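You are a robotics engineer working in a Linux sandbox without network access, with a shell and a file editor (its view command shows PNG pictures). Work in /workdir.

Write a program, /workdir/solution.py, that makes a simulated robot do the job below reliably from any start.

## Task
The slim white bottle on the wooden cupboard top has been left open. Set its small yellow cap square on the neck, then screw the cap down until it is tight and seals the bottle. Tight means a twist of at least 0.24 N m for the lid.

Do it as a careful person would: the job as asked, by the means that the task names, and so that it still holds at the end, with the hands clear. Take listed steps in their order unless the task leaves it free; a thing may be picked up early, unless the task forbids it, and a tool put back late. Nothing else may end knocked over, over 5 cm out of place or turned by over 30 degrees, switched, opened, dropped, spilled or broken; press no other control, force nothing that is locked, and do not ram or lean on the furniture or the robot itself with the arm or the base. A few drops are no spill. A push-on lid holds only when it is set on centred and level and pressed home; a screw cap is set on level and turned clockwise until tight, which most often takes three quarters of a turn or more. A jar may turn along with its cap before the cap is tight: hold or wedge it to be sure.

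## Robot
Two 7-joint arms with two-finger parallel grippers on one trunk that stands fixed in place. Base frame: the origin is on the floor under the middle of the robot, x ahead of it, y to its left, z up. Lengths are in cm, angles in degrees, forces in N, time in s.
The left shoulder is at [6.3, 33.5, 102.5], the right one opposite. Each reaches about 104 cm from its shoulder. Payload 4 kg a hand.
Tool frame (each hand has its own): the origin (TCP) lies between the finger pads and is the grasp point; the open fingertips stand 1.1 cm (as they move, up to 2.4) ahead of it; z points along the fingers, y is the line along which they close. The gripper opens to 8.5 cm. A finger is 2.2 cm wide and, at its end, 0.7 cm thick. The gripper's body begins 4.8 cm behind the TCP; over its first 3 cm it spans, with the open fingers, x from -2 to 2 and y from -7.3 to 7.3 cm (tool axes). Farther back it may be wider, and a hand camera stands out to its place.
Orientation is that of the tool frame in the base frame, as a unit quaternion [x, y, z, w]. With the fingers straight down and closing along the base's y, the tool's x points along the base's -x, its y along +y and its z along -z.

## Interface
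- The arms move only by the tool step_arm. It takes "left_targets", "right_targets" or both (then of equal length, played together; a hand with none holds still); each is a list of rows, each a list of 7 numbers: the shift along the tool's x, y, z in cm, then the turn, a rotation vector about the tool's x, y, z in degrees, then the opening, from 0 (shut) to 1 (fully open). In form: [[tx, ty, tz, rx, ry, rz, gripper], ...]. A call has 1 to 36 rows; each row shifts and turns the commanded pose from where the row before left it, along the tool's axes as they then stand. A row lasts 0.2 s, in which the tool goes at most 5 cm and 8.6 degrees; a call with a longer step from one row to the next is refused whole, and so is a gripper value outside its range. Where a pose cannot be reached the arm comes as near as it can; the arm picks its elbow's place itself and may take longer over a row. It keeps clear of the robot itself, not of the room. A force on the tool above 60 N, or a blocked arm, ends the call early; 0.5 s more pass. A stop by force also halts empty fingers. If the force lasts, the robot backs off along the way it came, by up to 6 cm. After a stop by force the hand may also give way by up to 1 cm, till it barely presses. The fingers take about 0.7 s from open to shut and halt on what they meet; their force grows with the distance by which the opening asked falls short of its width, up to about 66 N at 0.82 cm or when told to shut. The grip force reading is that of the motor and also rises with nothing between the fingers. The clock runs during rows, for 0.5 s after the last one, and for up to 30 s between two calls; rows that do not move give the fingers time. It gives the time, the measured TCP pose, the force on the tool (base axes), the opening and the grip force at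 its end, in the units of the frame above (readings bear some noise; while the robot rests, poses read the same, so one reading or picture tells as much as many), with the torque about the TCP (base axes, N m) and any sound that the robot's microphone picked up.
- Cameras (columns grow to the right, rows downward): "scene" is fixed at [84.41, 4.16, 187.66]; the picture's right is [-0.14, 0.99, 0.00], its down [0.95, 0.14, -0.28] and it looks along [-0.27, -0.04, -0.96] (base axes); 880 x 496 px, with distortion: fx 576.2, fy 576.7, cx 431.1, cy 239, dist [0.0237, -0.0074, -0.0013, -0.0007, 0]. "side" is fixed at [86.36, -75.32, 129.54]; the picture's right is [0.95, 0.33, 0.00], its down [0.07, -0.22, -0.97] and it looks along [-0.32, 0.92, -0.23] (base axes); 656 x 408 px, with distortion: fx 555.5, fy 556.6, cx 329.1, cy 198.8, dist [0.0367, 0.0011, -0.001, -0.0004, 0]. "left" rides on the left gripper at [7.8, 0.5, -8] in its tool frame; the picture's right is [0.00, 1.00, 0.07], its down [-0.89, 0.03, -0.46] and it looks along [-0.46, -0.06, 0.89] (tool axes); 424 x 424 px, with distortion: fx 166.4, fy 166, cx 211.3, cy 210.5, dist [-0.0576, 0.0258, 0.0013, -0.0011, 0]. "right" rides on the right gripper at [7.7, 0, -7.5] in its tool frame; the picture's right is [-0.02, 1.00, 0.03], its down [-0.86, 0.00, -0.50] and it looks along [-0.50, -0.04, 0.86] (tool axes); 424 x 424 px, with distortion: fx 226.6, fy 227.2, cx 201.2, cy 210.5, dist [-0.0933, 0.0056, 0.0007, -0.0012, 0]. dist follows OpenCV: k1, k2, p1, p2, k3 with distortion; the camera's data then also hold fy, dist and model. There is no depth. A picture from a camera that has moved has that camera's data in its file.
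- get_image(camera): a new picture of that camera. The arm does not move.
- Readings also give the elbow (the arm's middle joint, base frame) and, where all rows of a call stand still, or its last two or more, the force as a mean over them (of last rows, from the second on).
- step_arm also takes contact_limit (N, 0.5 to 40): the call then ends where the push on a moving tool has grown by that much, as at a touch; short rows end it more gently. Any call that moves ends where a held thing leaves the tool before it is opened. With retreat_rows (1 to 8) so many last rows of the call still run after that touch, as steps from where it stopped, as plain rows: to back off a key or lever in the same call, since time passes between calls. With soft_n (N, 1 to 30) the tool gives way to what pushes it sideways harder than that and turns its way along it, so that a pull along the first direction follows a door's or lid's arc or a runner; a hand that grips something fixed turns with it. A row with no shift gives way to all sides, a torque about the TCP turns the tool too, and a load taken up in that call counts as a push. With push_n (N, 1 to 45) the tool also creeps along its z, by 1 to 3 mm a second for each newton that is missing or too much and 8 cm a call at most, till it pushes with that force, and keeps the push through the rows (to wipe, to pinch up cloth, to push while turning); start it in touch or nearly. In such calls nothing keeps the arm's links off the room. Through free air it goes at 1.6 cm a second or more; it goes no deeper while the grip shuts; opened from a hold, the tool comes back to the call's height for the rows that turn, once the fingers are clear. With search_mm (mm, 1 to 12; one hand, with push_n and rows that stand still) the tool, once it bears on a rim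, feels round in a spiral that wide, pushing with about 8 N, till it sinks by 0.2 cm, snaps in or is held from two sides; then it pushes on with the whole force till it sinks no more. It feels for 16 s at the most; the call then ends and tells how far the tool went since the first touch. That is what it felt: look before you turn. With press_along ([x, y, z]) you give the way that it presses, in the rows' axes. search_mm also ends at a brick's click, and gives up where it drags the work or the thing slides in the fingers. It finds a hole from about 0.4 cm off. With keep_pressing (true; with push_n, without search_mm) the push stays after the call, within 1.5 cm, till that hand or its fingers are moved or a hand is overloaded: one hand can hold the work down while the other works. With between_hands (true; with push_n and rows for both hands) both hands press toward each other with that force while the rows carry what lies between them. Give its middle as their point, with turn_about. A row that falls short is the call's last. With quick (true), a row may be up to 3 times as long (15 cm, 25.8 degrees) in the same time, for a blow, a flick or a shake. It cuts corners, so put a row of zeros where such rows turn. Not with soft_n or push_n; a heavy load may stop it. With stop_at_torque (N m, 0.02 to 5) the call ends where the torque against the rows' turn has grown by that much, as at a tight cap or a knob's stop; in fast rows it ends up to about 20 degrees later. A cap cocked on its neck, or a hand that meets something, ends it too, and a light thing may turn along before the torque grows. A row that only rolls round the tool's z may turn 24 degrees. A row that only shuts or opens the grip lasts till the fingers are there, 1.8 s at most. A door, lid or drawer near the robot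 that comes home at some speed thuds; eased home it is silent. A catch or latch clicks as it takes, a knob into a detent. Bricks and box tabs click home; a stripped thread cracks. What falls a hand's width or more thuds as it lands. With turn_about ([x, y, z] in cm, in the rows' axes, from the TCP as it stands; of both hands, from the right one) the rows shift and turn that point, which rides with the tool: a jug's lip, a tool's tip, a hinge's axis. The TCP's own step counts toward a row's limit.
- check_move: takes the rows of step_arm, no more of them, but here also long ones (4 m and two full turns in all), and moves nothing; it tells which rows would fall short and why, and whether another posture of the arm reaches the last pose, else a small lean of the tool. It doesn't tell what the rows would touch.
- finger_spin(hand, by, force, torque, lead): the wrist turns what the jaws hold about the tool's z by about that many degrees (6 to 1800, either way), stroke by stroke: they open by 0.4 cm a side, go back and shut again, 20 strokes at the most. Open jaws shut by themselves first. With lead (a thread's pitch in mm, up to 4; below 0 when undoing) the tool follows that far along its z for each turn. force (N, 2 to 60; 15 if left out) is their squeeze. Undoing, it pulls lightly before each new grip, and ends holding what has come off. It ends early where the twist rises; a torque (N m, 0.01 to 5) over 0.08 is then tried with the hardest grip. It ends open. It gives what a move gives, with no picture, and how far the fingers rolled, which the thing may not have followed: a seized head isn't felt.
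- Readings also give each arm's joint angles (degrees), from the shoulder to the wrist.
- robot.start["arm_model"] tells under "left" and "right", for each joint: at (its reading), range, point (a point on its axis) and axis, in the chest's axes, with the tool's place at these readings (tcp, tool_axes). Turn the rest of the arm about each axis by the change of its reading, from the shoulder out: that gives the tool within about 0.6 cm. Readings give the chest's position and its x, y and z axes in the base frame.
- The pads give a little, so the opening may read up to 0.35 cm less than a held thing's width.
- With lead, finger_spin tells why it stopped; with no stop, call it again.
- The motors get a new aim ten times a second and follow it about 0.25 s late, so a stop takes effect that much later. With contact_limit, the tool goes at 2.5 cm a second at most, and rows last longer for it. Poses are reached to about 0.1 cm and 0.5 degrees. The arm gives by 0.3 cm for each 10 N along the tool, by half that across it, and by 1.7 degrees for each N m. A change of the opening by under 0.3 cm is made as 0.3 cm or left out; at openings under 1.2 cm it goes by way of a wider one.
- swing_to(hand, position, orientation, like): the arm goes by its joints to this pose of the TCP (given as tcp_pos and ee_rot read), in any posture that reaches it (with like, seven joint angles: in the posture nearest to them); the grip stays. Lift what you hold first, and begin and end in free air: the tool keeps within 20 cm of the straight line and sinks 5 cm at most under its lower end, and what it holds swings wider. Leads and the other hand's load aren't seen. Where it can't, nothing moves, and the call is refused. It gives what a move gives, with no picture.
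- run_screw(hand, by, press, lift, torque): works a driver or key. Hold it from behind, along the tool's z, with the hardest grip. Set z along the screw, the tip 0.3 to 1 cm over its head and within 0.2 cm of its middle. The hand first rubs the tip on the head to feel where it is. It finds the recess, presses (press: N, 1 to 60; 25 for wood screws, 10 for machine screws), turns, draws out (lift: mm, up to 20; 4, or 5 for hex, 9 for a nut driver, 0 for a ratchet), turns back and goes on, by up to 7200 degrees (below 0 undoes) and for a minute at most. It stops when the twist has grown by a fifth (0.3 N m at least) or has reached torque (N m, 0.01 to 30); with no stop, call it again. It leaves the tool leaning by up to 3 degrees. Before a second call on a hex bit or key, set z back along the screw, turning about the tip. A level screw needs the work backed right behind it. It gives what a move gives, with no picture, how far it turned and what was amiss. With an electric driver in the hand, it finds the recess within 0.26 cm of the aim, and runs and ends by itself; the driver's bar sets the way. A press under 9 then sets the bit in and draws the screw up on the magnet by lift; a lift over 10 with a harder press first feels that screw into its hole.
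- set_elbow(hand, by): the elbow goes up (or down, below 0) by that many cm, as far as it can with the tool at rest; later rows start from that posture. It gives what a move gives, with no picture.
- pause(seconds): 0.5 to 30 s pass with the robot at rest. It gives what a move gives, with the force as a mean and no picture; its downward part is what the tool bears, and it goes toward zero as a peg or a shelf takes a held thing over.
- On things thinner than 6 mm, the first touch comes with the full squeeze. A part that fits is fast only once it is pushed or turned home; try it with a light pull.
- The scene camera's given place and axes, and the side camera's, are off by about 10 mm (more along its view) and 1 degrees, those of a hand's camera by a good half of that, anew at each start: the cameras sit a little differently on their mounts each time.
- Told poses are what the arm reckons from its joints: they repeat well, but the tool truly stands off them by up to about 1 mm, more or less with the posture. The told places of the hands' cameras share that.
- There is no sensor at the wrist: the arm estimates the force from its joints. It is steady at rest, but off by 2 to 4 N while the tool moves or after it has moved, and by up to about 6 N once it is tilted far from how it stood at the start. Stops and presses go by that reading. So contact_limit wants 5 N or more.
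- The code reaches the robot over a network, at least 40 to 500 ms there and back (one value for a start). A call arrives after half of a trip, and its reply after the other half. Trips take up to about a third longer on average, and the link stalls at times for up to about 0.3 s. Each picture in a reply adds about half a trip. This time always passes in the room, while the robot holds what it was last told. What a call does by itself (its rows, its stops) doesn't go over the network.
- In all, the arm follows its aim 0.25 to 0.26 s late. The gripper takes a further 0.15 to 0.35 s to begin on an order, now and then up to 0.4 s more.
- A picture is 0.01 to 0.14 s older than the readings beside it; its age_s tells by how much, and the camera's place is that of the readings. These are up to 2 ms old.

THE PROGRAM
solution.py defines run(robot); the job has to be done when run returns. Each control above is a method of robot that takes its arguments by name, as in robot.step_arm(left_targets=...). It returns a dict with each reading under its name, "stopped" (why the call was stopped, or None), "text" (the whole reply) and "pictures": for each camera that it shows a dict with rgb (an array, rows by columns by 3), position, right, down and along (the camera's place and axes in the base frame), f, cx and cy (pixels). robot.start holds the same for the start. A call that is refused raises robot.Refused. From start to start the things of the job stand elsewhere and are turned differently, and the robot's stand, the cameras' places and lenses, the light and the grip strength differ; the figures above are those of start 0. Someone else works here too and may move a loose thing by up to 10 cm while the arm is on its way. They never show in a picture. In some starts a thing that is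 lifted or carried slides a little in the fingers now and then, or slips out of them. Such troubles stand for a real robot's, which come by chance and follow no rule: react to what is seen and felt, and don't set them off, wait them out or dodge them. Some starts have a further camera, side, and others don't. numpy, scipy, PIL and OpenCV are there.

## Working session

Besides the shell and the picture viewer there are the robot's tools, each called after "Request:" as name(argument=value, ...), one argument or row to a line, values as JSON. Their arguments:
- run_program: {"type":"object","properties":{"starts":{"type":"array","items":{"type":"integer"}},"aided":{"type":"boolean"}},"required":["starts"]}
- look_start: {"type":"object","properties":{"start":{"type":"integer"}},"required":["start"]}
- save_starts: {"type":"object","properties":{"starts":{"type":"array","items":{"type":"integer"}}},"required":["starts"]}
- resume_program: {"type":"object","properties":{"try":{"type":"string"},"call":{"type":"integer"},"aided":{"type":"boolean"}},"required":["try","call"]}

Start 0 reads:
time: 0.0
left_tcp_pos: [34.56, 14.76, 120.03]
left_ee_rot: [0.002, 1.0, 0.0, 0.0]
left_contact_force: [0.0, 0.0, 0.0]
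left_ft_torque: [0.0, 0.0, 0.0]
left_grip_width: 8.53
left_gripper_force: 0.1
left_joint angles: [29.7, 4.4, -3.0, 73.6, 0.3, 102.0, 147.6]
left_elbow: [9.01, 31.9, 144.4]
right_tcp_pos: [40.38, -22.03, 115.53]
right_ee_rot: [0.0, 1.0, 0.0, 0.0]
right_contact_force: [0.0, 0.0, 0.0]
right_ft_torque: [0.0, 0.0, 0.0]
right_grip_width: 8.53
right_gripper_force: 0.0
right_joint angles: [-33.8, 16.5, -70.6, 78.1, 15.7, 96.1, 145.7]
right_elbow: [14.92, -40.08, 142.99]
chest position: [0.0, 0.0, 102.48]
chest axes: [[1.0, 0.0, 0.0], [0.0, 1.0, 0.0], [0.0, 0.0, 1.0]]
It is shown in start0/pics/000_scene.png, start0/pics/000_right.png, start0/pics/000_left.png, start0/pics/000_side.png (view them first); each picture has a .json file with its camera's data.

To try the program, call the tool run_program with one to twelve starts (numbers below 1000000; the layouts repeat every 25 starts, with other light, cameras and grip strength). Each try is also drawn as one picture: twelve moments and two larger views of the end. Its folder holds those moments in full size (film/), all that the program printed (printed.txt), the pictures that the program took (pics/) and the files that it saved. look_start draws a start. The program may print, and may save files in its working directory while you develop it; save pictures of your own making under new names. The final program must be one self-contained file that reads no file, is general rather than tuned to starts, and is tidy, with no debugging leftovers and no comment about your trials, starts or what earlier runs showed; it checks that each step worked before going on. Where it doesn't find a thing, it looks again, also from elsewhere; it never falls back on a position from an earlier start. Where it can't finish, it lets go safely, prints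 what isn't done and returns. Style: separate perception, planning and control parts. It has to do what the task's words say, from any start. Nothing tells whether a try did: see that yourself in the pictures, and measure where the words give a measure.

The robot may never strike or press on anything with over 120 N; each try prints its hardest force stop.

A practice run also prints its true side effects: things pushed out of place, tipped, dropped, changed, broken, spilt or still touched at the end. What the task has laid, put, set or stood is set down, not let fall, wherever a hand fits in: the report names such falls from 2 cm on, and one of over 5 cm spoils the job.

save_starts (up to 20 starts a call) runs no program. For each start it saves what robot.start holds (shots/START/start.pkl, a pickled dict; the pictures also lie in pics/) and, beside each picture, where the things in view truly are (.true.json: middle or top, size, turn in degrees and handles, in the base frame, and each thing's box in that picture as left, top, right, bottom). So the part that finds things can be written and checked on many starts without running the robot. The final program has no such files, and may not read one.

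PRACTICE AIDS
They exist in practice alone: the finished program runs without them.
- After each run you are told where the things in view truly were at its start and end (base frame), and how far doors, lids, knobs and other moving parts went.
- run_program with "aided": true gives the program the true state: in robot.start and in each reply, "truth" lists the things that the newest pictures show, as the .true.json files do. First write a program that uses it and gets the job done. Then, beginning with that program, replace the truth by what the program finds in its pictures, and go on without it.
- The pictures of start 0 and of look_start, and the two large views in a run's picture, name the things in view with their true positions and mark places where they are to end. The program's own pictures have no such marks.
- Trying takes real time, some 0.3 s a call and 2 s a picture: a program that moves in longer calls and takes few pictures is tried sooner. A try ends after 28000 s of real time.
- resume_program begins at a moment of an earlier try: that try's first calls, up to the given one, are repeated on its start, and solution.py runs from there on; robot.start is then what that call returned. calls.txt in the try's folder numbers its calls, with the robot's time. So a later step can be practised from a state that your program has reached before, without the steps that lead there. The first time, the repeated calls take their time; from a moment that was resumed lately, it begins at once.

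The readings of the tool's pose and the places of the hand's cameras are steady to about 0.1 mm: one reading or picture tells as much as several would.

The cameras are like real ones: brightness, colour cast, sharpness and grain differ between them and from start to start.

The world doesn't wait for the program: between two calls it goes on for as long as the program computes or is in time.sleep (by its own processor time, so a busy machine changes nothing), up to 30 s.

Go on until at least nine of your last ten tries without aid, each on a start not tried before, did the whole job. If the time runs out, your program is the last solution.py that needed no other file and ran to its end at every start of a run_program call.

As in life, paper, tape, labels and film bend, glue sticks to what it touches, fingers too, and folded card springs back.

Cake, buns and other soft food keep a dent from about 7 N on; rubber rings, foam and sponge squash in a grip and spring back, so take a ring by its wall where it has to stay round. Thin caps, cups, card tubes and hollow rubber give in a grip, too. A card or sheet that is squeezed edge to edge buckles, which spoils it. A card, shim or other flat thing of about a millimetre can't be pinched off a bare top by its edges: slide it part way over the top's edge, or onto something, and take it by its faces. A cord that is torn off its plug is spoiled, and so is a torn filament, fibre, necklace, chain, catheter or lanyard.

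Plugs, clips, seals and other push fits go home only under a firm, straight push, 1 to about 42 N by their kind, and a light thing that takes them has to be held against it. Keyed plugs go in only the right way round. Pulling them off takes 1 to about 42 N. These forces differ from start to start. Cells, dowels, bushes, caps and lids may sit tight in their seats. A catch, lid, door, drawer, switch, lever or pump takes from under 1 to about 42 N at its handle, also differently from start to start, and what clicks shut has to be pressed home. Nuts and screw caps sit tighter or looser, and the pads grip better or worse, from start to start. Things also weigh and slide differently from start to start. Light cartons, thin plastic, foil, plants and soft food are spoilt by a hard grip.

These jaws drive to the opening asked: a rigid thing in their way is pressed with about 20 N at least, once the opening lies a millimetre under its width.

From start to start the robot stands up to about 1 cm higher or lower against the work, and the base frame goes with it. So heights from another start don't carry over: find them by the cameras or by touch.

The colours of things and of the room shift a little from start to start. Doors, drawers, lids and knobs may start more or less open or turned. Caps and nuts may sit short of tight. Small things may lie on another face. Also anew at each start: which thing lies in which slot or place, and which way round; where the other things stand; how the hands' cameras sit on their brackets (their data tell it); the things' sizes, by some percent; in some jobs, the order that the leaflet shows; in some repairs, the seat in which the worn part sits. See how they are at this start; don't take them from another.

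```bash
cd /workdir; ls -laR . | head -50; for f in start0/pics/*.json; do echo $f; cat $f; echo; done; nproc; python3 -c "import cv2, scipy, numpy; print(cv2.__version__, scipy.__version__, numpy.__version__)"
```

```text
.:
total 16
drwxr-xr-x  4 agent agent 4096 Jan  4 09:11 .
drwxr-xr-x 22 root  root  4096 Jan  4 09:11 ..
drwxr-xr-x  2 agent agent 4096 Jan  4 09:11 pics
drwxr-xr-x  3 agent agent 4096 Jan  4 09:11 start0

./pics:
total 8
drwxr-xr-x 2 agent agent 4096 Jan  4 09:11 .
drwxr-xr-x 4 agent agent 4096 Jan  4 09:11 ..

./start0:
total 12
drwxr-xr-x 3 agent agent 4096 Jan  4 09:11 .
drwxr-xr-x 4 agent agent 4096 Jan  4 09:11 ..
drwxr-xr-x 2 agent agent 4096 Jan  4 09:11 pics

./start0/pics:
total 1316
drwxr-xr-x 2 agent agent   4096 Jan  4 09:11 .
drwxr-xr-x 3 agent agent   4096 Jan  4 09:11 ..
-rw-r--r-- 1 agent agent    276 Jan  1  1970 000_left.json
-rw-r--r-- 1 agent agent 198262 Jan  1  1970 000_left.png
-rw-r--r-- 1 agent agent    277 Jan  1  1970 000_right.json
-rw-r--r-- 1 agent agent 242916 Jan  1  1970 000_right.png
-rw-r--r-- 1 agent agent    274 Jan  1  1970 000_scene.json
-rw-r--r-- 1 agent agent 564255 Jan  1  1970 000_scene.png
-rw-r--r-- 1 agent agent    274 Jan  1  1970 000_side.json
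-rw-r--r-- 1 agent agent 307693 Jan  1  1970 000_side.png
start0/pics/000_left.json
{"position": [26.79, 15.21, 127.95], "right": [0.0015, 0.9974, -0.0713], "down": [0.8884, 0.0314, 0.4579], "along": [0.4589, -0.0641, -0.8862], "f": 166.4, "cx": 211.3, "cy": 210.5, "fy": 166.0, "dist": [-0.0576, 0.0258, 0.0013, -0.0011, 0], "model": "radial", "age_s": 0.045}
start0/pics/000_right.json
{"position": [32.71, -22.01, 123.01], "right": [0.0211, 0.9992, -0.032], "down": [0.8645, -0.0021, 0.5027], "along": [0.5022, -0.0383, -0.8639], "f": 226.6, "cx": 201.2, "cy": 210.5, "fy": 227.2, "dist": [-0.0933, 0.0056, 0.0007, -0.0012, 0], "model": "radial", "age_s": 0.025}
start0/pics/000_scene.json
{"position": [84.41, 4.16, 187.66], "right": [-0.1405, 0.9901, 0.0], "down": [0.9516, 0.1351, -0.276], "along": [-0.2732, -0.0388, -0.9612], "f": 576.2, "cx": 431.1, "cy": 239.0, "fy": 576.7, "dist": [0.0237, -0.0074, -0.0013, -0.0007, 0], "model": "radial", "age_s": 0.032}
start0/pics/000_side.json
{"position": [86.36, -75.32, 129.54], "right": [0.9453, 0.3261, 0.0], "down": [0.0748, -0.2169, -0.9733], "along": [-0.3174, 0.9201, -0.2294], "f": 555.5, "cx": 329.1, "cy": 198.8, "fy": 556.6, "dist": [0.0367, 0.0011, -0.001, -0.0004, 0], "model": "radial", "age_s": 0.045}
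2
4.12.0 1.16.1 2.3.5
```

View /workdir/start0/pics/000_scene.png

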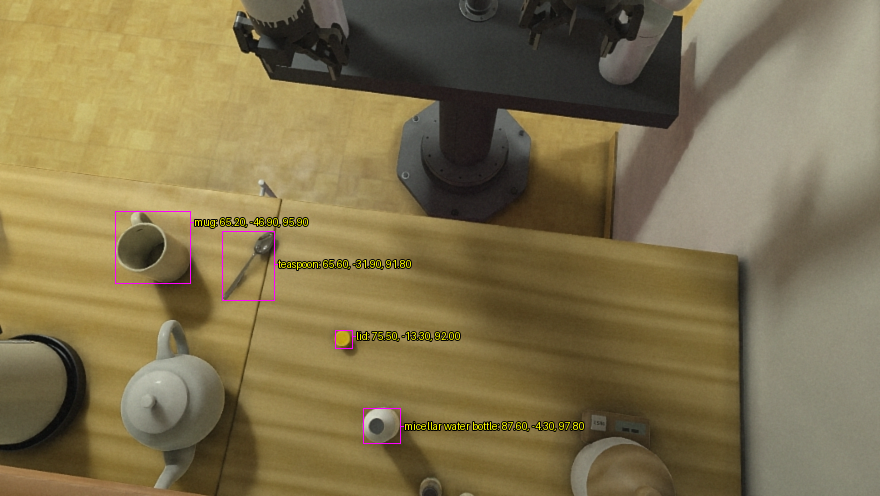

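View /workdir/start0/pics/000_side.png

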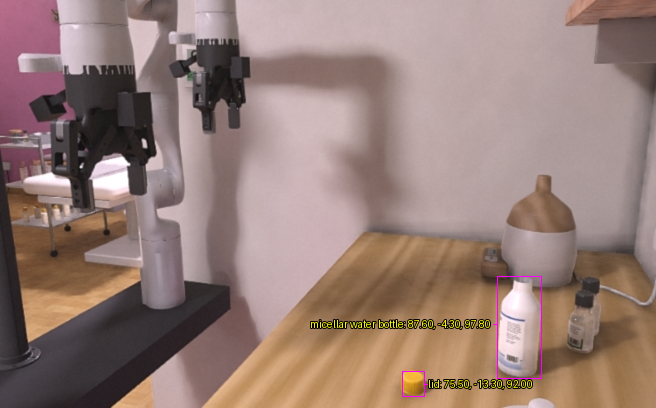

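View /workdir/start0/pics/000_left.png

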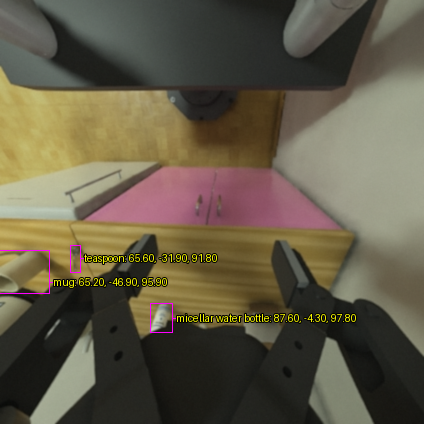

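View /workdir/start0/pics/000_right.png

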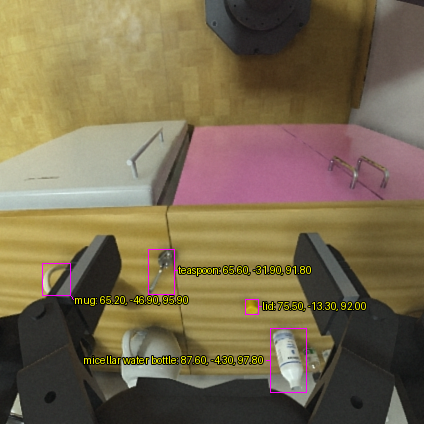

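Request:
save_starts(
  starts=[0,1,2,3,4,5,6,7,8,9,10,11,12,13,14,15,16,17,18,19],
)

```text
shots/0: start.pkl, pics/000_scene.true.json, pics/000_right.true.json, pics/000_left.true.json, pics/000_side.true.json
shots/1: start.pkl, pics/000_scene.true.json, pics/000_right.true.json, pics/000_left.true.json, pics/000_side.true.json
shots/2: start.pkl, pics/000_scene.true.json, pics/000_right.true.json, pics/000_left.true.json, pics/000_side.true.json
shots/3: start.pkl, pics/000_scene.true.json, pics/000_right.true.json, pics/000_left.true.json, pics/000_side.true.json
shots/4: start.pkl, pics/000_scene.true.json, pics/000_right.true.json, pics/000_left.true.json, pics/000_side.true.json
shots/5: start.pkl, pics/000_scene.true.json, pics/000_right.true.json, pics/000_left.true.json, pics/000_side.true.json
shots/6: start.pkl, pics/000_scene.true.json, pics/000_right.true.json, pics/000_left.true.json, pics/000_side.true.json
shots/7: start.pkl, pics/000_scene.true.json, pics/000_right.true.json, pics/000_left.true.json, pics/000_side.true.json
shots/8: start.pkl, pics/000_scene.true.json, pics/000_right.true.json, pics/000_left.true.json, pics/000_side.true.json
shots/9: start.pkl, pics/000_scene.true.json, pics/000_right.true.json, pics/000_left.true.json, pics/000_side.true.json
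shots/10: start.pkl, pics/000_scene.true.json, pics/000_right.true.json, pics/000_left.true.json, pics/000_side.true.json
shots/11: start.pkl, pics/000_scene.true.json, pics/000_right.true.json, pics/000_left.true.json, pics/000_side.true.json
shots/12: start.pkl, pics/000_scene.true.json, pics/000_right.true.json, pics/000_left.true.json, pics/000_side.true.json
shots/13: start.pkl, pics/000_scene.true.json, pics/000_right.true.json, pics/000_left.true.json, pics/000_side.true.json
shots/14: start.pkl, pics/000_scene.true.json, pics/000_right.true.json, pics/000_left.true.json, pics/000_side.true.json
shots/15: start.pkl, pics/000_scene.true.json, pics/000_right.true.json, pics/000_left.true.json, pics/000_side.true.json
shots/16: start.pkl, pics/000_scene.true.json, pics/000_right.true.json, pics/000_left.true.json, pics/000_side.true.json
shots/17: start.pkl, pics/000_scene.true.json, pics/000_right.true.json, pics/000_left.true.json, pics/000_side.true.json
shots/18: start.pkl, pics/000_scene.true.json, pics/000_right.true.json, pics/000_left.true.json, pics/000_side.true.json
shots/19: start.pkl, pics/000_scene.true.json, pics/000_right.true.json, pics/000_left.true.json, pics/000_side.true.json
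```

```bash
cd /workdir; ls shots/0 shots/0/pics; cat shots/0/pics/000_scene.true.json; echo; cat shots/0/pics/000_side.true.json; python3 -c "
import pickle
d=pickle.load(open('shots/0/start.pkl','rb'))
for k,v in d.items():
    if k=='pictures':
        for c,p in v.items(): print(c,{a:(b if a!='rgb' else (b.shape,b.dtype)) for a,b in p.items()})
    else: print(k,':',v)
"
```

```text
shots/0:
pics
start.pkl

shots/0/pics:
000_left.json
000_left.png
000_left.true.json
000_right.json
000_right.png
000_right.true.json
000_scene.json
000_scene.png
000_scene.true.json
000_side.json
000_side.png
000_side.true.json
{"time_s": 0.0, "things": [{"name": "micellar water bottle", "centre": [87.6, -4.3, 97.8], "size": [4.8, 4.8, 13.3], "yaw": -103.0, "tilt": 0, "foot_top_z": [91.1, 104.4], "box": [363, 408, 400, 443]}, {"name": "teaspoon", "centre": [65.6, -31.9, 91.8], "size": [14.0, 2.9, 1.4], "yaw": 155.0, "tilt": 0, "foot_top_z": [91.1, 92.6], "handles": [[67.3, -32.7, 91.8]], "box": [222, 231, 274, 300]}, {"name": "mug", "centre": [65.2, -46.9, 95.9], "size": [11.6, 7.8, 9.5], "yaw": -147.0, "tilt": 0, "foot_top_z": [91.1, 100.6], "handles": [[60.7, -49.8, 96.7]], "box": [115, 211, 190, 283]}, {"name": "lid", "centre": [75.5, -13.3, 92.0], "size": [2.8, 2.8, 1.8], "yaw": 133.0, "tilt": 0, "foot_top_z": [91.1, 92.9], "box": [335, 330, 352, 348]}]}
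{"time_s": 0.0, "things": [{"name": "micellar water bottle", "centre": [87.6, -4.3, 97.8], "size": [4.8, 4.8, 13.3], "yaw": -103.0, "tilt": 0, "foot_top_z": [91.1, 104.4], "box": [497, 276, 541, 378]}, {"name": "teaspoon", "centre": [65.6, -31.9, 91.8], "size": [14.0, 2.9, 1.4], "yaw": 155.0, "tilt": 0, "foot_top_z": [91.1, 92.6], "handles": [[67.3, -32.7, 91.8]]}, {"name": "mug", "centre": [65.2, -46.9, 95.9], "size": [11.6, 7.8, 9.5], "yaw": -147.0, "tilt": 0, "foot_top_z": [91.1, 100.6], "handles": [[60.7, -49.8, 96.7]]}, {"name": "lid", "centre": [75.5, -13.3, 92.0], "size": [2.8, 2.8, 1.8], "yaw": 133.0, "tilt": 0, "foot_top_z": [91.1, 92.9], "box": [402, 371, 424, 396]}]}stopped : None
text : time: 0.0
left_tcp_pos: [34.56, 14.76, 120.03]
left_ee_rot: [0.002, 1.0, 0.0, 0.0]
left_contact_force: [0.0, 0.0, 0.0]
left_ft_torque: [0.0, 0.0, 0.0]
left_grip_width: 8.53
left_gripper_force: 0.1
left_joint angles: [29.7, 4.4, -3.0, 73.6, 0.3, 102.0, 147.6]
left_elbow: [9.01, 31.9, 144.4]
right_tcp_pos: [40.38, -22.03, 115.53]
right_ee_rot: [0.0, 1.0, 0.0, 0.0]
right_contact_force: [0.0, 0.0, 0.0]
right_ft_torque: [0.0, 0.0, 0.0]
right_grip_width: 8.53
right_gripper_force: 0.0
right_joint angles: [-33.8, 16.5, -70.6, 78.1, 15.7, 96.1, 145.7]
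right_elbow: [14.92, -40.08, 142.99]
chest position: [0.0, 0.0, 102.48]
chest axes: [[1.0, 0.0, 0.0], [0.0, 1.0, 0.0], [0.0, 0.0, 1.0]]
time : 0.0
left_tcp_pos : [34.56, 14.76, 120.03]
left_ee_rot : [0.002, 1.0, 0.0, 0.0]
left_contact_force : [0.0, 0.0, 0.0]
left_ft_torque : [0.0, 0.0, 0.0]
left_grip_width : 8.53
left_gripper_force : 0.1
left_joint angles : [29.7, 4.4, -3.0, 73.6, 0.3, 102.0, 147.6]
left_elbow : [9.01, 31.9, 144.4]
right_tcp_pos : [40.38, -22.03, 115.53]
right_ee_rot : [0.0, 1.0, 0.0, 0.0]
right_contact_force : [0.0, 0.0, 0.0]
right_ft_torque : [0.0, 0.0, 0.0]
right_grip_width : 8.53
right_gripper_force : 0.0
right_joint angles : [-33.8, 16.5, -70.6, 78.1, 15.7, 96.1, 145.7]
right_elbow : [14.92, -40.08, 142.99]
chest position : [0.0, 0.0, 102.48]
chest axes : [[1.0, 0.0, 0.0], [0.0, 1.0, 0.0], [0.0, 0.0, 1.0]]
scene {'position': array([ 84.41,   4.16, 187.66]), 'right': array([-0.1405,  0.9901,  0.    ]), 'down': array([ 0.9516,  0.1351, -0.276 ]), 'along': array([-0.2732, -0.0388, -0.9612]), 'f': 576.2, 'cx': 431.1, 'cy': 239.0, 'fy': 576.7, 'dist': array([ 0.0237, -0.0074, -0.0013, -0.0007,  0.    ]), 'model': 'radial', 'age_s': 0.032, 'rgb': ((496, 880, 3), dtype('uint8'))}
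right {'position': array([ 32.71, -22.01, 123.01]), 'right': array([ 0.0211,  0.9992, -0.032 ]), 'down': array([ 0.8645, -0.0021,  0.5027]), 'along': array([ 0.5022, -0.0383, -0.8639]), 'f': 226.6, 'cx': 201.2, 'cy': 210.5, 'fy': 227.2, 'dist': array([-0.0933,  0.0056,  0.0007, -0.0012,  0.    ]), 'model': 'radial', 'age_s': 0.025, 'rgb': ((424, 424, 3), dtype('uint8'))}
left {'position': array([ 26.79,  15.21, 127.95]), 'right': array([ 0.0015,  0.9974, -0.0713]), 'down': array([0.8884, 0.0314, 0.4579]), 'along': array([ 0.4589, -0.0641, -0.8862]), 'f': 166.4, 'cx': 211.3, 'cy': 210.5, 'fy': 166.0, 'dist': array([-0.0576,  0.0258,  0.0013, -0.0011,  0.    ]), 'model': 'radial', 'age_s': 0.045, 'rgb': ((424, 424, 3), dtype('uint8'))}
side {'position': array([ 86.36, -75.32, 129.54]), 'right': array([0.9453, 0.3261, 0.    ]), 'down': array([ 0.0748, -0.2169, -0.9733]), 'along': array([-0.3174,  0.9201, -0.2294]), 'f': 555.5, 'cx': 329.1, 'cy': 198.8, 'fy': 556.6, 'dist': array([ 0.0367,  0.0011, -0.001 , -0.0004,  0.    ]), 'model': 'radial', 'age_s': 0.045, 'rgb': ((408, 656, 3), dtype('uint8'))}
arm_model : {'left': {'at': [29.72, 4.37, -2.99, 73.6, 0.26, 102.02, 147.6], 'range': [[-175.0, 175.0], [-126.0, 126.0], [-175.0, 175.0], [2.0, 145.0], [-175.0, 175.0], [-117.0, 117.0], [-175.0, 175.0]], 'point': [[6.0, 33.0, -12.84], [6.27, 33.47, 0.0], [7.97, 33.23, 20.98], [9.02, 31.9, 41.96], [25.84, 20.36, 46.3], [34.55, 14.76, 48.51], [34.55, 14.75, 31.77]], 'axis': [[0.0, 0.0, -1.0], [0.4958, 0.8684, 0.0], [0.0661, -0.0377, 0.9971], [0.5403, 0.8415, -0.004], [0.8235, -0.5277, 0.2085], [0.5394, 0.842, 0.0006], [0.0006, 0.0003, -1.0]], 'slides': [False, False, False, False, False, False, False], 'tcp': [34.56, 14.75, 17.56], 'tool_axes': [[-1.0, 0.0042, -0.0006], [0.0042, 1.0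, 0.0003], [0.0006, 0.0003, -1.0]]}, 'right': {'at': [-33.82, 16.53, -70.55, 78.09, 15.67, 96.08, 145.69], 'range': [[-175.0, 175.0], [-126.0, 126.0], [-175.0, 175.0], [2.0, 145.0], [-175.0, 175.0], [-117.0, 117.0], [-175.0, 175.0]], 'point': [[6.0, -33.0, -12.84], [5.7, -33.45, 0.0], [10.32, -37.31, 20.17], [14.93, -40.14, 40.51], [31.7, -27.97, 42.87], [40.4, -22.03, 43.99], [40.38, -22.02, 27.24]], 'axis': [[0.0, 0.0, 1.0], [0.5566, 0.8308, 0.0], [-0.2364, 0.1584, -0.9587], [-0.5657, 0.7797, 0.2683], [-0.8218, -0.56, -0.1052], [-0.5631, 0.8264, -0.0004], [0.0003, 0.0007, 1.0]], 'slides': [False, False, False, False, False, False, False], 'tcp': [40.38, -22.03, 13.04], 'tool_axes': [[-1.0, 0.0007, 0.0003], [0.0007, 1.0, -0.0007], [-0.0003, -0.0007, -1.0]]}}
```

```bash
cd /workdir; cat > dev_list.py <<'E'
import pickle,json,glob,sys,os
import numpy as np
for s in sorted(int(x) for x in os.listdir('shots')):
    d=pickle.load(open(f'shots/{s}/start.pkl','rb'))
    th={}
    for f in glob.glob(f'shots/{s}/pics/*.true.json'):
        for t in json.load(open(f))['things']: th[t['name']]=t
    print(s,list(d['pictures']), 'scene',d['pictures']['scene']['position'],d['pictures']['scene']['along'],d['pictures']['scene']['rgb'].shape,d['pictures']['scene']['f'], 'chest',d['chest position'])
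    print('    L',d['left_tcp_pos'],d['left_ee_rot'],d['pictures']['left']['f'],d['pictures']['left']['rgb'].shape,'R',d['right_tcp_pos'],d['pictures']['right']['f'],d['pictures']['right']['rgb'].shape, d['pictures']['side']['position'] if 'side' in d['pictures'] else None)
    for n,t in th.items(): print('       ',n,t['centre'],t['size'],t['tilt'],t['foot_top_z'])
E
python3 dev_list.py
python3 -c "
import pickle,cv2,numpy as np
for k in range(0,20,6):
  ims=[]
  for s in range(k,min(k+6,20)):
    d=pickle.load(open(f'shots/{s}/start.pkl','rb'))
    im=cv2.resize(d['pictures']['scene']['rgb'][...,::-1],(880,496)).copy()
    cv2.putText(im,str(s),(10,30),0,1,(0,0,255),2)
    ims.append(im)
  while len(ims)<6: ims.append(ims[0]*0)
  cv2.imwrite(f'/tmp/m{k}.png',np.vstack([np.hstack(ims[i:i+2]) for i in (0,2,4)]))
"
```

```text
0 ['scene', 'right', 'left', 'side'] scene [ 84.41   4.16 187.66] [-0.2732 -0.0388 -0.9612] (496, 880, 3) 576.2 chest [0.0, 0.0, 102.48]
    L [34.56, 14.76, 120.03] [0.002, 1.0, 0.0, 0.0] 166.4 (424, 424, 3) R [40.38, -22.03, 115.53] 226.6 (424, 424, 3) [ 86.36 -75.32 129.54]
        micellar water bottle [87.6, -4.3, 97.8] [4.8, 4.8, 13.3] 0 [91.1, 104.4]
        teaspoon [65.6, -31.9, 91.8] [14.0, 2.9, 1.4] 0 [91.1, 92.6]
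        mug [65.2, -46.9, 95.9] [11.6, 7.8, 9.5] 0 [91.1, 100.6]
        lid [75.5, -13.3, 92.0] [2.8, 2.8, 1.8] 0 [91.1, 92.9]
1 ['scene', 'right', 'left', 'side'] scene [ -53.4  -110.17  228.36] [ 0.5547  0.5964 -0.5802] (496, 880, 3) 658.0 chest [0.0, 0.0, 102.48]
    L [42.11, 18.43, 115.54] [0.0, 1.0, 0.0, 0.001] 203.6 (424, 424, 3) R [35.25, -12.97, 115.5] 204.1 (424, 424, 3) [ 66.96   8.72 180.25]
        micellar water bottle [60.0, 2.9, 97.8] [4.8, 4.8, 13.3] 0 [91.1, 104.4]
        teaspoon [69.5, -26.4, 91.8] [14.0, 2.9, 1.4] 0 [91.1, 92.5]
        lid [71.6, -1.7, 92.0] [2.8, 2.8, 1.8] 0 [91.1, 92.9]
        mug [64.4, -42.0, 95.9] [11.6, 7.8, 9.5] 0 [91.1, 100.6]
2 ['scene', 'right', 'left', 'side'] scene [-15.32 -93.27 199.07] [ 0.5239  0.6298 -0.5734] (496, 880, 3) 677.9 chest [-0.01, 0.0, 102.48]
    L [42.92, 16.47, 115.05] [0.0, 1.0, 0.0, 0.001] 182.5 (424, 424, 3) R [34.61, -14.75, 117.69] 162.8 (424, 424, 3) [  78.25 -154.34  228.54]
        micellar water bottle [67.0, 5.4, 97.3] [4.8, 4.8, 13.3] 0 [90.6, 103.9]
        lid [78.3, 17.6, 98.1] [2.4, 2.4, 1.8] 0 [97.2, 99.0]
        teaspoon [66.4, -25.9, 91.3] [14.0, 2.9, 1.4] 0 [90.6, 92.0]
        oil dropper bottle [78.3, 17.6, 94.6] [3.2, 3.2, 8.0] 0 [90.6, 98.6]
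        mug [68.0, -35.2, 95.4] [11.6, 7.8, 9.5] 0 [90.6, 100.1]
3 ['scene', 'right', 'left', 'side'] scene [ 64.92 -13.03 182.75] [-0.1643 -0.0372 -0.9857] (496, 880, 3) 556.4 chest [-0.01, 0.01, 102.46]
    L [45.79, 4.05, 117.61] [0.0, 1.0, -0.001, 0.0] 179.5 (424, 424, 3) R [36.09, -28.6, 115.43] 172.5 (424, 424, 3) [ 62.87 -77.35 141.37]
        micellar water bottle [56.9, -15.5, 97.7] [4.8, 4.8, 13.3] 0 [91.0, 104.3]
        teaspoon [56.1, -35.9, 91.7] [14.0, 2.9, 1.4] 0 [91.0, 92.5]
        mug [54.4, -45.6, 95.8] [11.6, 7.8, 9.5] 0 [91.0, 100.5]
        lid [82.9, 10.8, 98.5] [2.4, 2.4, 1.8] 0 [97.6, 99.4]
        oil dropper bottle [82.9, 10.8, 95.0] [3.2, 3.2, 8.0] 0 [91.0, 99.0]
4 ['scene', 'right', 'left', 'side'] scene [ 72.68  -8.11 179.02] [-0.2785  0.0939 -0.9558] (496, 880, 3) 630.9 chest [0.0, -0.0, 102.48]
    L [34.52, 14.82, 115.98] [0.0, 1.0, 0.0, -0.001] 175.1 (424, 424, 3) R [34.94, -13.94, 115.98] 215.5 (424, 424, 3) [ 71.77 -64.06 124.49]
        micellar water bottle [71.8, -2.4, 98.2] [4.8, 4.8, 13.3] 0 [91.6, 104.9]
        lid [70.1, -9.2, 92.5] [2.8, 2.8, 1.8] 0 [91.6, 93.4]
        teaspoon [71.3, -28.8, 92.3] [14.0, 2.9, 1.4] 0 [91.6, 93.0]
        mug [64.3, -42.1, 96.3] [11.6, 7.8, 9.5] 0 [91.6, 101.1]
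5 ['scene', 'right', 'left', 'side'] scene [  2.71 -76.49 173.03] [ 0.6087  0.5804 -0.5409] (496, 880, 3) 671.2 chest [-0.01, -0.01, 102.48]
    L [36.61, 8.37, 114.63] [-0.001, 1.0, 0.0, 0.0] 155.2 (424, 424, 3) R [38.5, -25.16, 119.22] 183.6 (424, 424, 3) [ -46.4  -132.99  222.97]
        micellar water bottle [84.3, -19.4, 96.9] [4.8, 4.8, 13.3] 0 [90.2, 103.5]
        teaspoon [62.5, -38.1, 90.9] [14.0, 2.9, 1.4] 0 [90.2, 91.6]
6 ['scene', 'right', 'left', 'side'] scene [ 81.68 -15.13 187.22] [-0.2526 -0.0489 -0.9663] (496, 880, 3) 471.5 chest [-0.01, -0.02, 102.47]
    L [37.23, 5.84, 115.05] [0.0, 1.0, 0.001, 0.0] 168.0 (424, 424, 3) R [37.95, -26.13, 119.63] 176.4 (424, 424, 3) [ 83.07 -78.7  143.67]
        micellar water bottle [89.9, -15.8, 97.3] [4.8, 4.8, 13.3] 0 [90.7, 104.0]
        teaspoon [59.2, -30.1, 91.4] [14.0, 2.9, 1.4] 0 [90.7, 92.1]
        mug [60.4, -45.7, 95.4] [11.6, 7.8, 9.5] 0 [90.7, 100.2]
7 ['scene', 'right', 'left', 'side'] scene [  9.94 -84.26 176.3 ] [ 0.458   0.6849 -0.5667] (496, 880, 3) 671.2 chest [-0.01, -0.0, 102.49]
    L [36.59, 8.7, 114.75] [0.0, 1.0, 0.0, 0.001] 147.2 (424, 424, 3) R [38.41, -25.28, 118.59] 181.2 (424, 424, 3) [ -32.51 -144.48  228.  ]
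        micellar water bottle [86.0, -21.0, 96.9] [4.8, 4.8, 13.3] 0 [90.3, 103.6]
        teaspoon [62.1, -42.7, 91.0] [14.0, 2.9, 1.4] 0 [90.3, 91.7]Traceback (most recent call last):
  File "/workdir/dev_list.py", line 10, in <module>
    for n,t in th.items(): print('       ',n,t['centre'],t['size'],t['tilt'],t['foot_top_z'])
                                                         ~^^^^^^^^
KeyError: 'size'
```

View /tmp/m0.png

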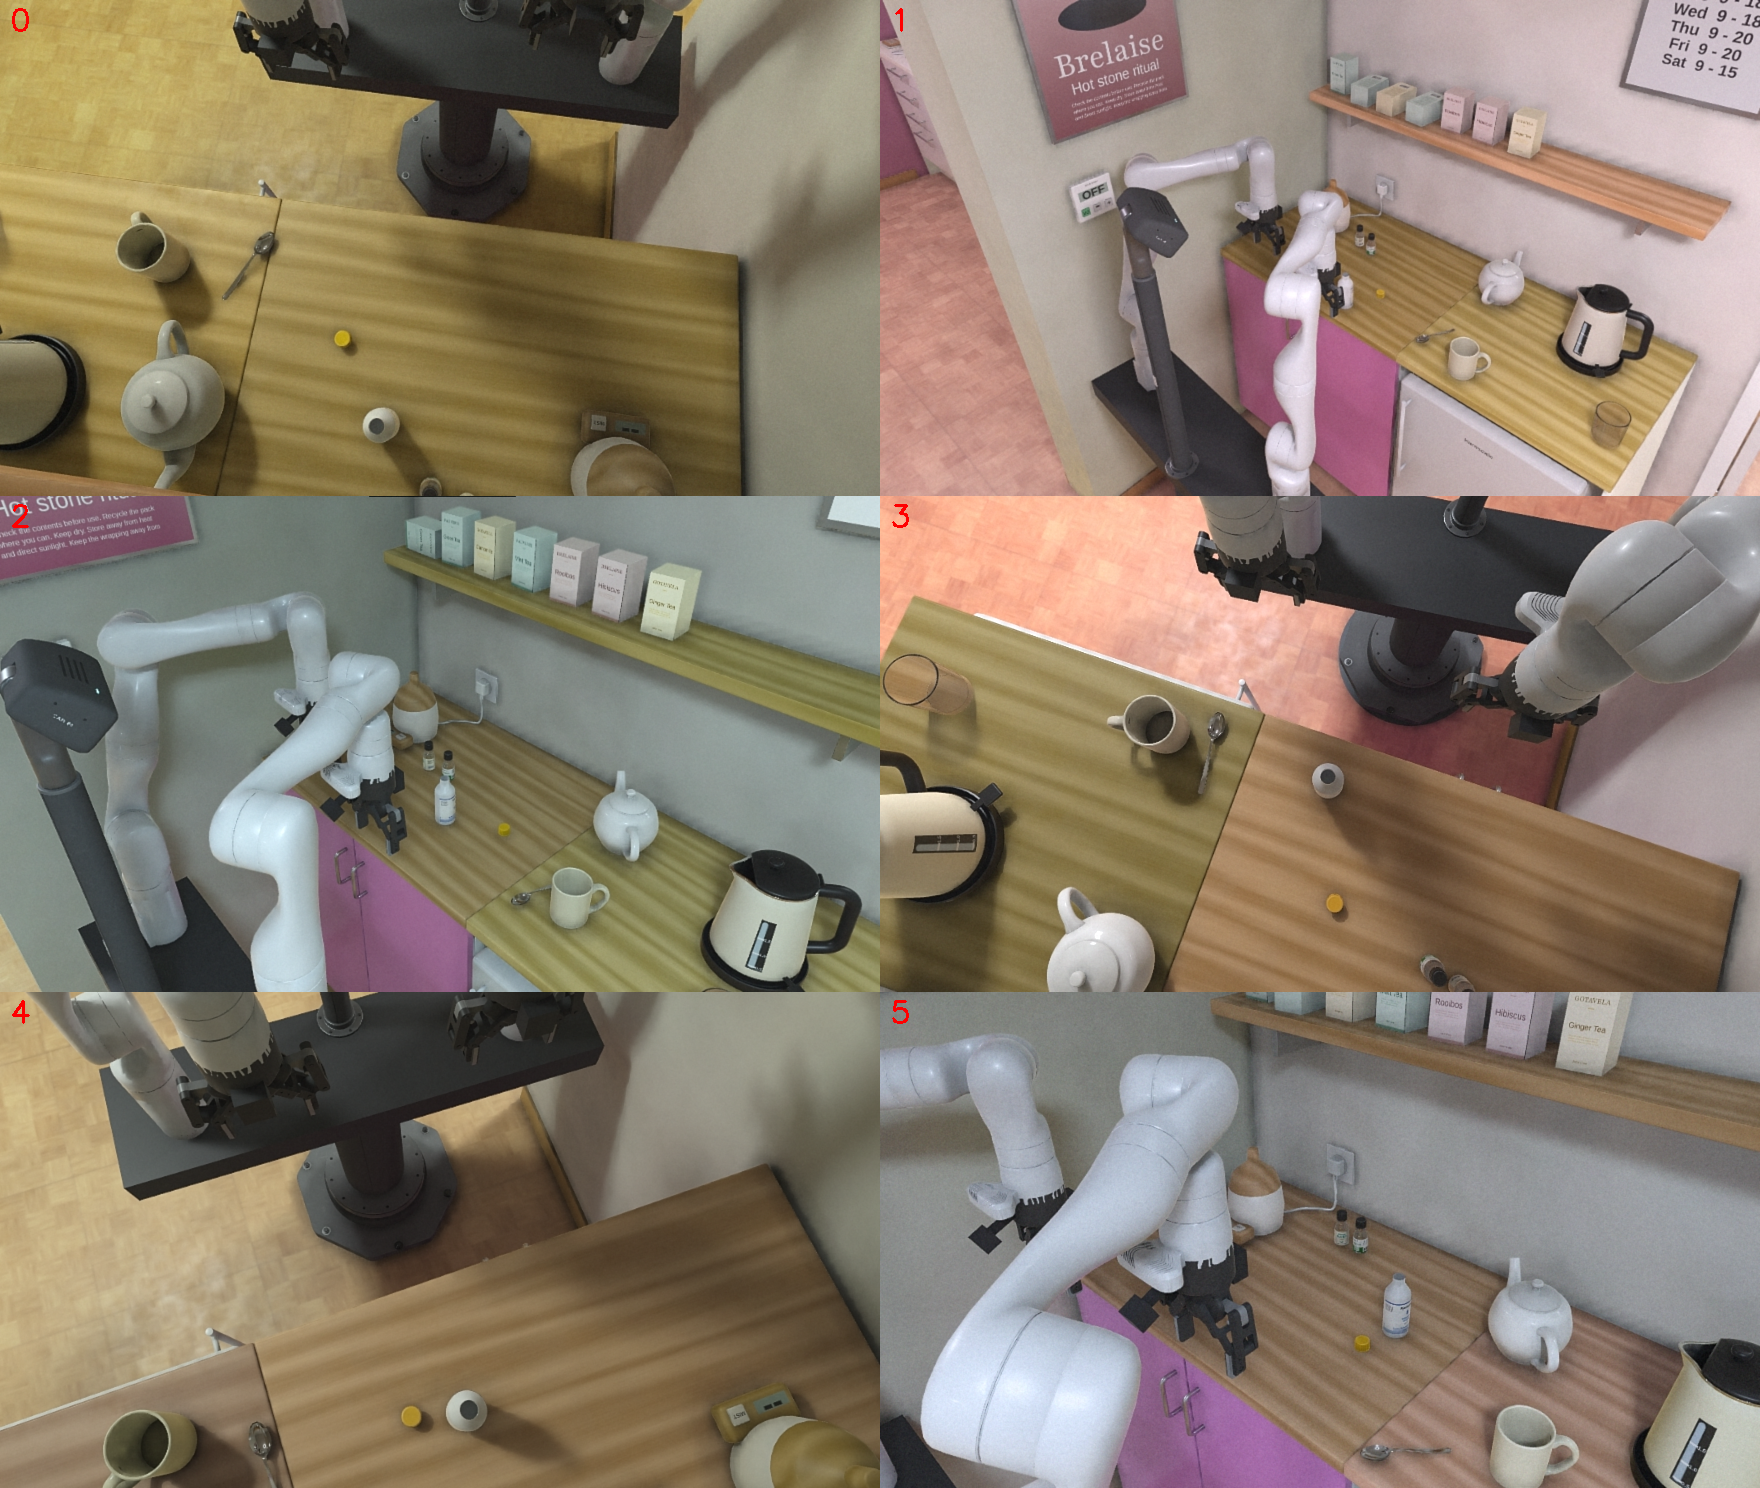

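```bash
cd /workdir; cat > dev_list.py <<'E'
import pickle,json,glob,sys,os
import numpy as np
for s in sorted(int(x) for x in os.listdir('shots')):
    if len(sys.argv)>1 and s<int(sys.argv[1]): continue
    d=pickle.load(open(f'shots/{s}/start.pkl','rb'))
    th={}
    for f in glob.glob(f'shots/{s}/pics/*.true.json'):
        for t in json.load(open(f))['things']:
            t.pop('box',None)
            th[json.dumps(t)]=t
    print(s,'scene',d['pictures']['scene']['position'],d['pictures']['scene']['f'], 'side',d['pictures']['side']['position'] if 'side' in d['pictures'] else None,'L',d['left_tcp_pos'],d['pictures']['left']['f'],'R',d['right_tcp_pos'],d['pictures']['right']['f'])
    for n,t in sorted(th.items()):
        if t['name'] in('teaspoon','mug'): continue
        print('       ',*([t['name'],t['centre'],t['size'],t['tilt'],t['foot_top_z']] if 'size' in t else [t]))
E
python3 dev_list.py
```

```text
0 scene [ 84.41   4.16 187.66] 576.2 side [ 86.36 -75.32 129.54] L [34.56, 14.76, 120.03] 166.4 R [40.38, -22.03, 115.53] 226.6
        lid [75.5, -13.3, 92.0] [2.8, 2.8, 1.8] 0 [91.1, 92.9]
        micellar water bottle [87.6, -4.3, 97.8] [4.8, 4.8, 13.3] 0 [91.1, 104.4]
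1 scene [ -53.4  -110.17  228.36] 658.0 side [ 66.96   8.72 180.25] L [42.11, 18.43, 115.54] 203.6 R [35.25, -12.97, 115.5] 204.1
        lid [71.6, -1.7, 92.0] [2.8, 2.8, 1.8] 0 [91.1, 92.9]
        micellar water bottle [60.0, 2.9, 97.8] [4.8, 4.8, 13.3] 0 [91.1, 104.4]
2 scene [-15.32 -93.27 199.07] 677.9 side [  78.25 -154.34  228.54] L [42.92, 16.47, 115.05] 182.5 R [34.61, -14.75, 117.69] 162.8
        lid [77.4, 24.4, 98.1] [2.4, 2.4, 1.8] 0 [97.2, 99.0]
        lid [78.3, 17.6, 98.1] [2.4, 2.4, 1.8] 0 [97.2, 99.0]
        micellar water bottle [67.0, 5.4, 97.3] [4.8, 4.8, 13.3] 0 [90.6, 103.9]
        oil dropper bottle [77.4, 24.4, 94.6] [3.2, 3.2, 8.0] 0 [90.6, 98.6]
        oil dropper bottle [78.3, 17.6, 94.6] [3.2, 3.2, 8.0] 0 [90.6, 98.6]
3 scene [ 64.92 -13.03 182.75] 556.4 side [ 62.87 -77.35 141.37] L [45.79, 4.05, 117.61] 179.5 R [36.09, -28.6, 115.43] 172.5
        lid [75.2, -10.4, 91.9] [2.8, 2.8, 1.8] 0 [91.0, 92.8]
        lid [81.0, 6.0, 98.5] [2.4, 2.4, 1.8] 0 [97.6, 99.4]
        lid [82.9, 10.8, 98.5] [2.4, 2.4, 1.8] 0 [97.6, 99.4]
        micellar water bottle [56.9, -15.5, 97.7] [4.8, 4.8, 13.3] 0 [91.0, 104.3]
        oil dropper bottle [81.0, 6.0, 95.0] [3.2, 3.2, 8.0] 0 [91.0, 99.0]
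        oil dropper bottle [82.9, 10.8, 95.0] [3.2, 3.2, 8.0] 0 [91.0, 99.0]
4 scene [ 72.68  -8.11 179.02] 630.9 side [ 71.77 -64.06 124.49] L [34.52, 14.82, 115.98] 175.1 R [34.94, -13.94, 115.98] 215.5
        lid [70.1, -9.2, 92.5] [2.8, 2.8, 1.8] 0 [91.6, 93.4]
        micellar water bottle [71.8, -2.4, 98.2] [4.8, 4.8, 13.3] 0 [91.6, 104.9]
5 scene [  2.71 -76.49 173.03] 671.2 side [ -46.4  -132.99  222.97] L [36.61, 8.37, 114.63] 155.2 R [38.5, -25.16, 119.22] 183.6
        micellar water bottle [84.3, -19.4, 96.9] [4.8, 4.8, 13.3] 0 [90.2, 103.5]
6 scene [ 81.68 -15.13 187.22] 471.5 side [ 83.07 -78.7  143.67] L [37.23, 5.84, 115.05] 168.0 R [37.95, -26.13, 119.63] 176.4
        micellar water bottle [89.9, -15.8, 97.3] [4.8, 4.8, 13.3] 0 [90.7, 104.0]
7 scene [  9.94 -84.26 176.3 ] 671.2 side [ -32.51 -144.48  228.  ] L [36.59, 8.7, 114.75] 147.2 R [38.41, -25.28, 118.59] 181.2
        {'name': 'air conditioner control cooler key', 'centre': [16.6, 45.6, 127.3], 'handles': [[16.6, 45.3, 127.3]], 'moves': 'slides', 'axis': [0.09, 1.0, 0.0], 'now': -0.0, 'shut_open': [0.0, 0.2]}
        {'name': 'air conditioner control warmer key', 'centre': [20.2, 45.3, 127.3], 'handles': [[20.2, 45.0, 127.3]], 'moves': 'slides', 'axis': [0.09, 1.0, 0.0], 'now': -0.0, 'shut_open': [0.0, 0.2]}
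        lid [73.4, -23.2, 91.2] [2.8, 2.8, 1.8] 0 [90.3, 92.1]
        micellar water bottle [86.0, -21.0, 96.9] [4.8, 4.8, 13.3] 0 [90.3, 103.6]
8 scene [ 67.19 -16.55 181.94] 615.6 side [ 26.34 -69.91 127.56] L [45.87, 2.84, 116.21] 182.5 R [39.07, -24.28, 118.8] 168.8
        lid [66.1, -19.1, 92.7] [2.8, 2.8, 1.8] 0 [91.8, 93.6]
        lid [87.3, 4.9, 99.2] [2.4, 2.4, 1.8] 0 [98.3, 100.1]
        micellar water bottle [76.2, -17.6, 98.4] [4.8, 4.8, 13.3] 0 [91.8, 105.1]
9 scene [ 77.74 -18.   183.11] 559.2 side [ 66.76 -80.54 130.54] L [37.03, 6.56, 114.43] 177.8 R [40.36, -22.03, 114.46] 220.5
        lid [72.2, -15.4, 90.9] [2.8, 2.8, 1.8] 0 [90.0, 91.8]
        micellar water bottle [83.5, -11.7, 96.7] [4.8, 4.8, 13.3] 0 [90.0, 103.3]
10 scene [ 59.35 -88.13 175.96] 658.0 side [ 13.45  40.68 155.65] L [33.8, 16.4, 121.87] 169.5 R [34.77, -14.33, 122.51] 198.1
        micellar water bottle [77.8, 10.6, 97.4] [4.8, 4.8, 13.3] 0 [90.7, 104.0]
11 scene [ 57.45 -76.44 150.32] 691.5 side [-12.81 -74.03 167.02] L [36.55, 8.6, 115.28] 155.6 R [31.1, -21.31, 122.61] 160.0
        {'name': 'air conditioner control cooler key', 'centre': [16.7, 46.8, 127.9], 'handles': [[16.7, 46.5, 127.9]], 'moves': 'slides', 'axis': [0.05, 1.0, 0.0], 'now': -0.0, 'shut_open': [0.0, 0.2]}
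        {'name': 'air conditioner control warmer key', 'centre': [20.3, 46.7, 127.9], 'handles': [[20.3, 46.4, 127.9]], 'moves': 'slides', 'axis': [0.05, 1.0, 0.0], 'now': -0.0, 'shut_open': [0.0, 0.2]}
        micellar water bottle [87.5, -18.7, 97.5] [4.8, 4.8, 13.3] 0 [90.9, 104.2]
12 scene [ 65.52 -10.54 183.43] 610.8 side [  79.15 -103.88  146.86] L [36.9, 7.19, 114.71] 173.3 R [33.89, -16.31, 119.8] 175.5
        micellar water bottle [73.5, -3.8, 96.9] [4.8, 4.8, 13.3] 0 [90.3, 103.6]
13 scene [ 55.94 -65.21 157.78] 671.2 side [  48.3  -127.46  198.89] L [32.87, 18.2, 122.26] 213.2 R [34.19, -15.66, 118.14] 205.9
        {'name': 'air conditioner control warmer key', 'centre': [10.2, 56.2, 128.3], 'handles': [[10.2, 55.9, 128.3]], 'moves': 'slides', 'axis': [0.0, 1.0, 0.0], 'now': -0.0, 'shut_open': [0.0, 0.2]}
        lid [67.9, -0.4, 92.2] [2.8, 2.8, 1.8] 0 [91.3, 93.1]
        micellar water bottle [92.3, 4.5, 97.9] [4.8, 4.8, 13.3] 0 [91.3, 104.6]
14 scene [ 65.61 -88.71 167.36] 677.9 side [ 17.44 -48.56 149.32] L [34.45, 15.11, 120.46] 175.4 R [34.9, -14.14, 115.75] 208.7
        {'name': 'air conditioner control warmer key', 'centre': [17.2, 53.4, 128.4], 'handles': [[17.2, 53.1, 128.4]], 'moves': 'slides', 'axis': [0.11, 0.99, 0.0], 'now': -0.0, 'shut_open': [0.0, 0.2]}
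        lid [70.3, -8.4, 92.3] [2.8, 2.8, 1.8] 0 [91.4, 93.2]
        micellar water bottle [68.2, -1.0, 98.0] [4.8, 4.8, 13.3] 0 [91.4, 104.7]
15 scene [ 23.36 -44.01 154.16] 658.0 side [  82.83 -159.84  222.25] L [34.36, 15.37, 118.27] 162.4 R [35.81, -11.54, 116.17] 183.4
        micellar water bottle [84.3, 4.1, 98.4] [4.8, 4.8, 13.3] 0 [91.8, 105.1]
16 scene [ 82.64   7.19 181.19] 558.3 side [ 78.84 -57.06 140.36] L [32.86, 18.29, 122.28] 194.7 R [36.5, -8.94, 115.08] 173.5
        micellar water bottle [78.2, 10.4, 97.2] [4.8, 4.8, 13.3] 0 [90.6, 103.9]
17 scene [ 75.76   6.93 221.43] 671.2 side [ 84.79 -67.63 124.99] L [33.93, 16.14, 123.13] 174.1 R [35.08, -13.63, 115.4] 155.5
        lid [63.9, -5.0, 91.9] [2.8, 2.8, 1.8] 0 [91.0, 92.8]
        micellar water bottle [81.1, 9.2, 97.6] [4.8, 4.8, 13.3] 0 [91.0, 104.3]
18 scene [ 67.45 -61.94 149.49] 677.9 side [  1.48 -78.72 166.45] L [33.31, 17.48, 121.36] 228.0 R [35.66, -11.9, 115.4] 163.2
        {'name': 'air conditioner control warmer key', 'centre': [14.4, 53.0, 128.0], 'handles': [[14.4, 52.7, 128.0]], 'moves': 'slides', 'axis': [0.03, 1.0, 0.0], 'now': -0.0, 'shut_open': [0.0, 0.2]}
        micellar water bottle [54.3, 6.0, 97.6] [4.8, 4.8, 13.3] 0 [91.0, 104.3]
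19 scene [ 65.95  11.32 183.94] 672.4 side [ 68.44 -54.73 139.34] L [37.87, 26.15, 116.27] 185.9 R [36.01, -10.78, 116.23] 155.6
        {'name': 'air conditioner control warmer key', 'centre': [9.0, 56.0, 128.8], 'handles': [[9.0, 55.7, 128.8]], 'moves': 'slides', 'axis': [-0.12, 0.99, 0.0], 'now': -0.0, 'shut_open': [0.0, 0.2]}
        micellar water bottle [63.5, 8.9, 98.5] [4.8, 4.8, 13.3] 0 [91.8, 105.1]
```

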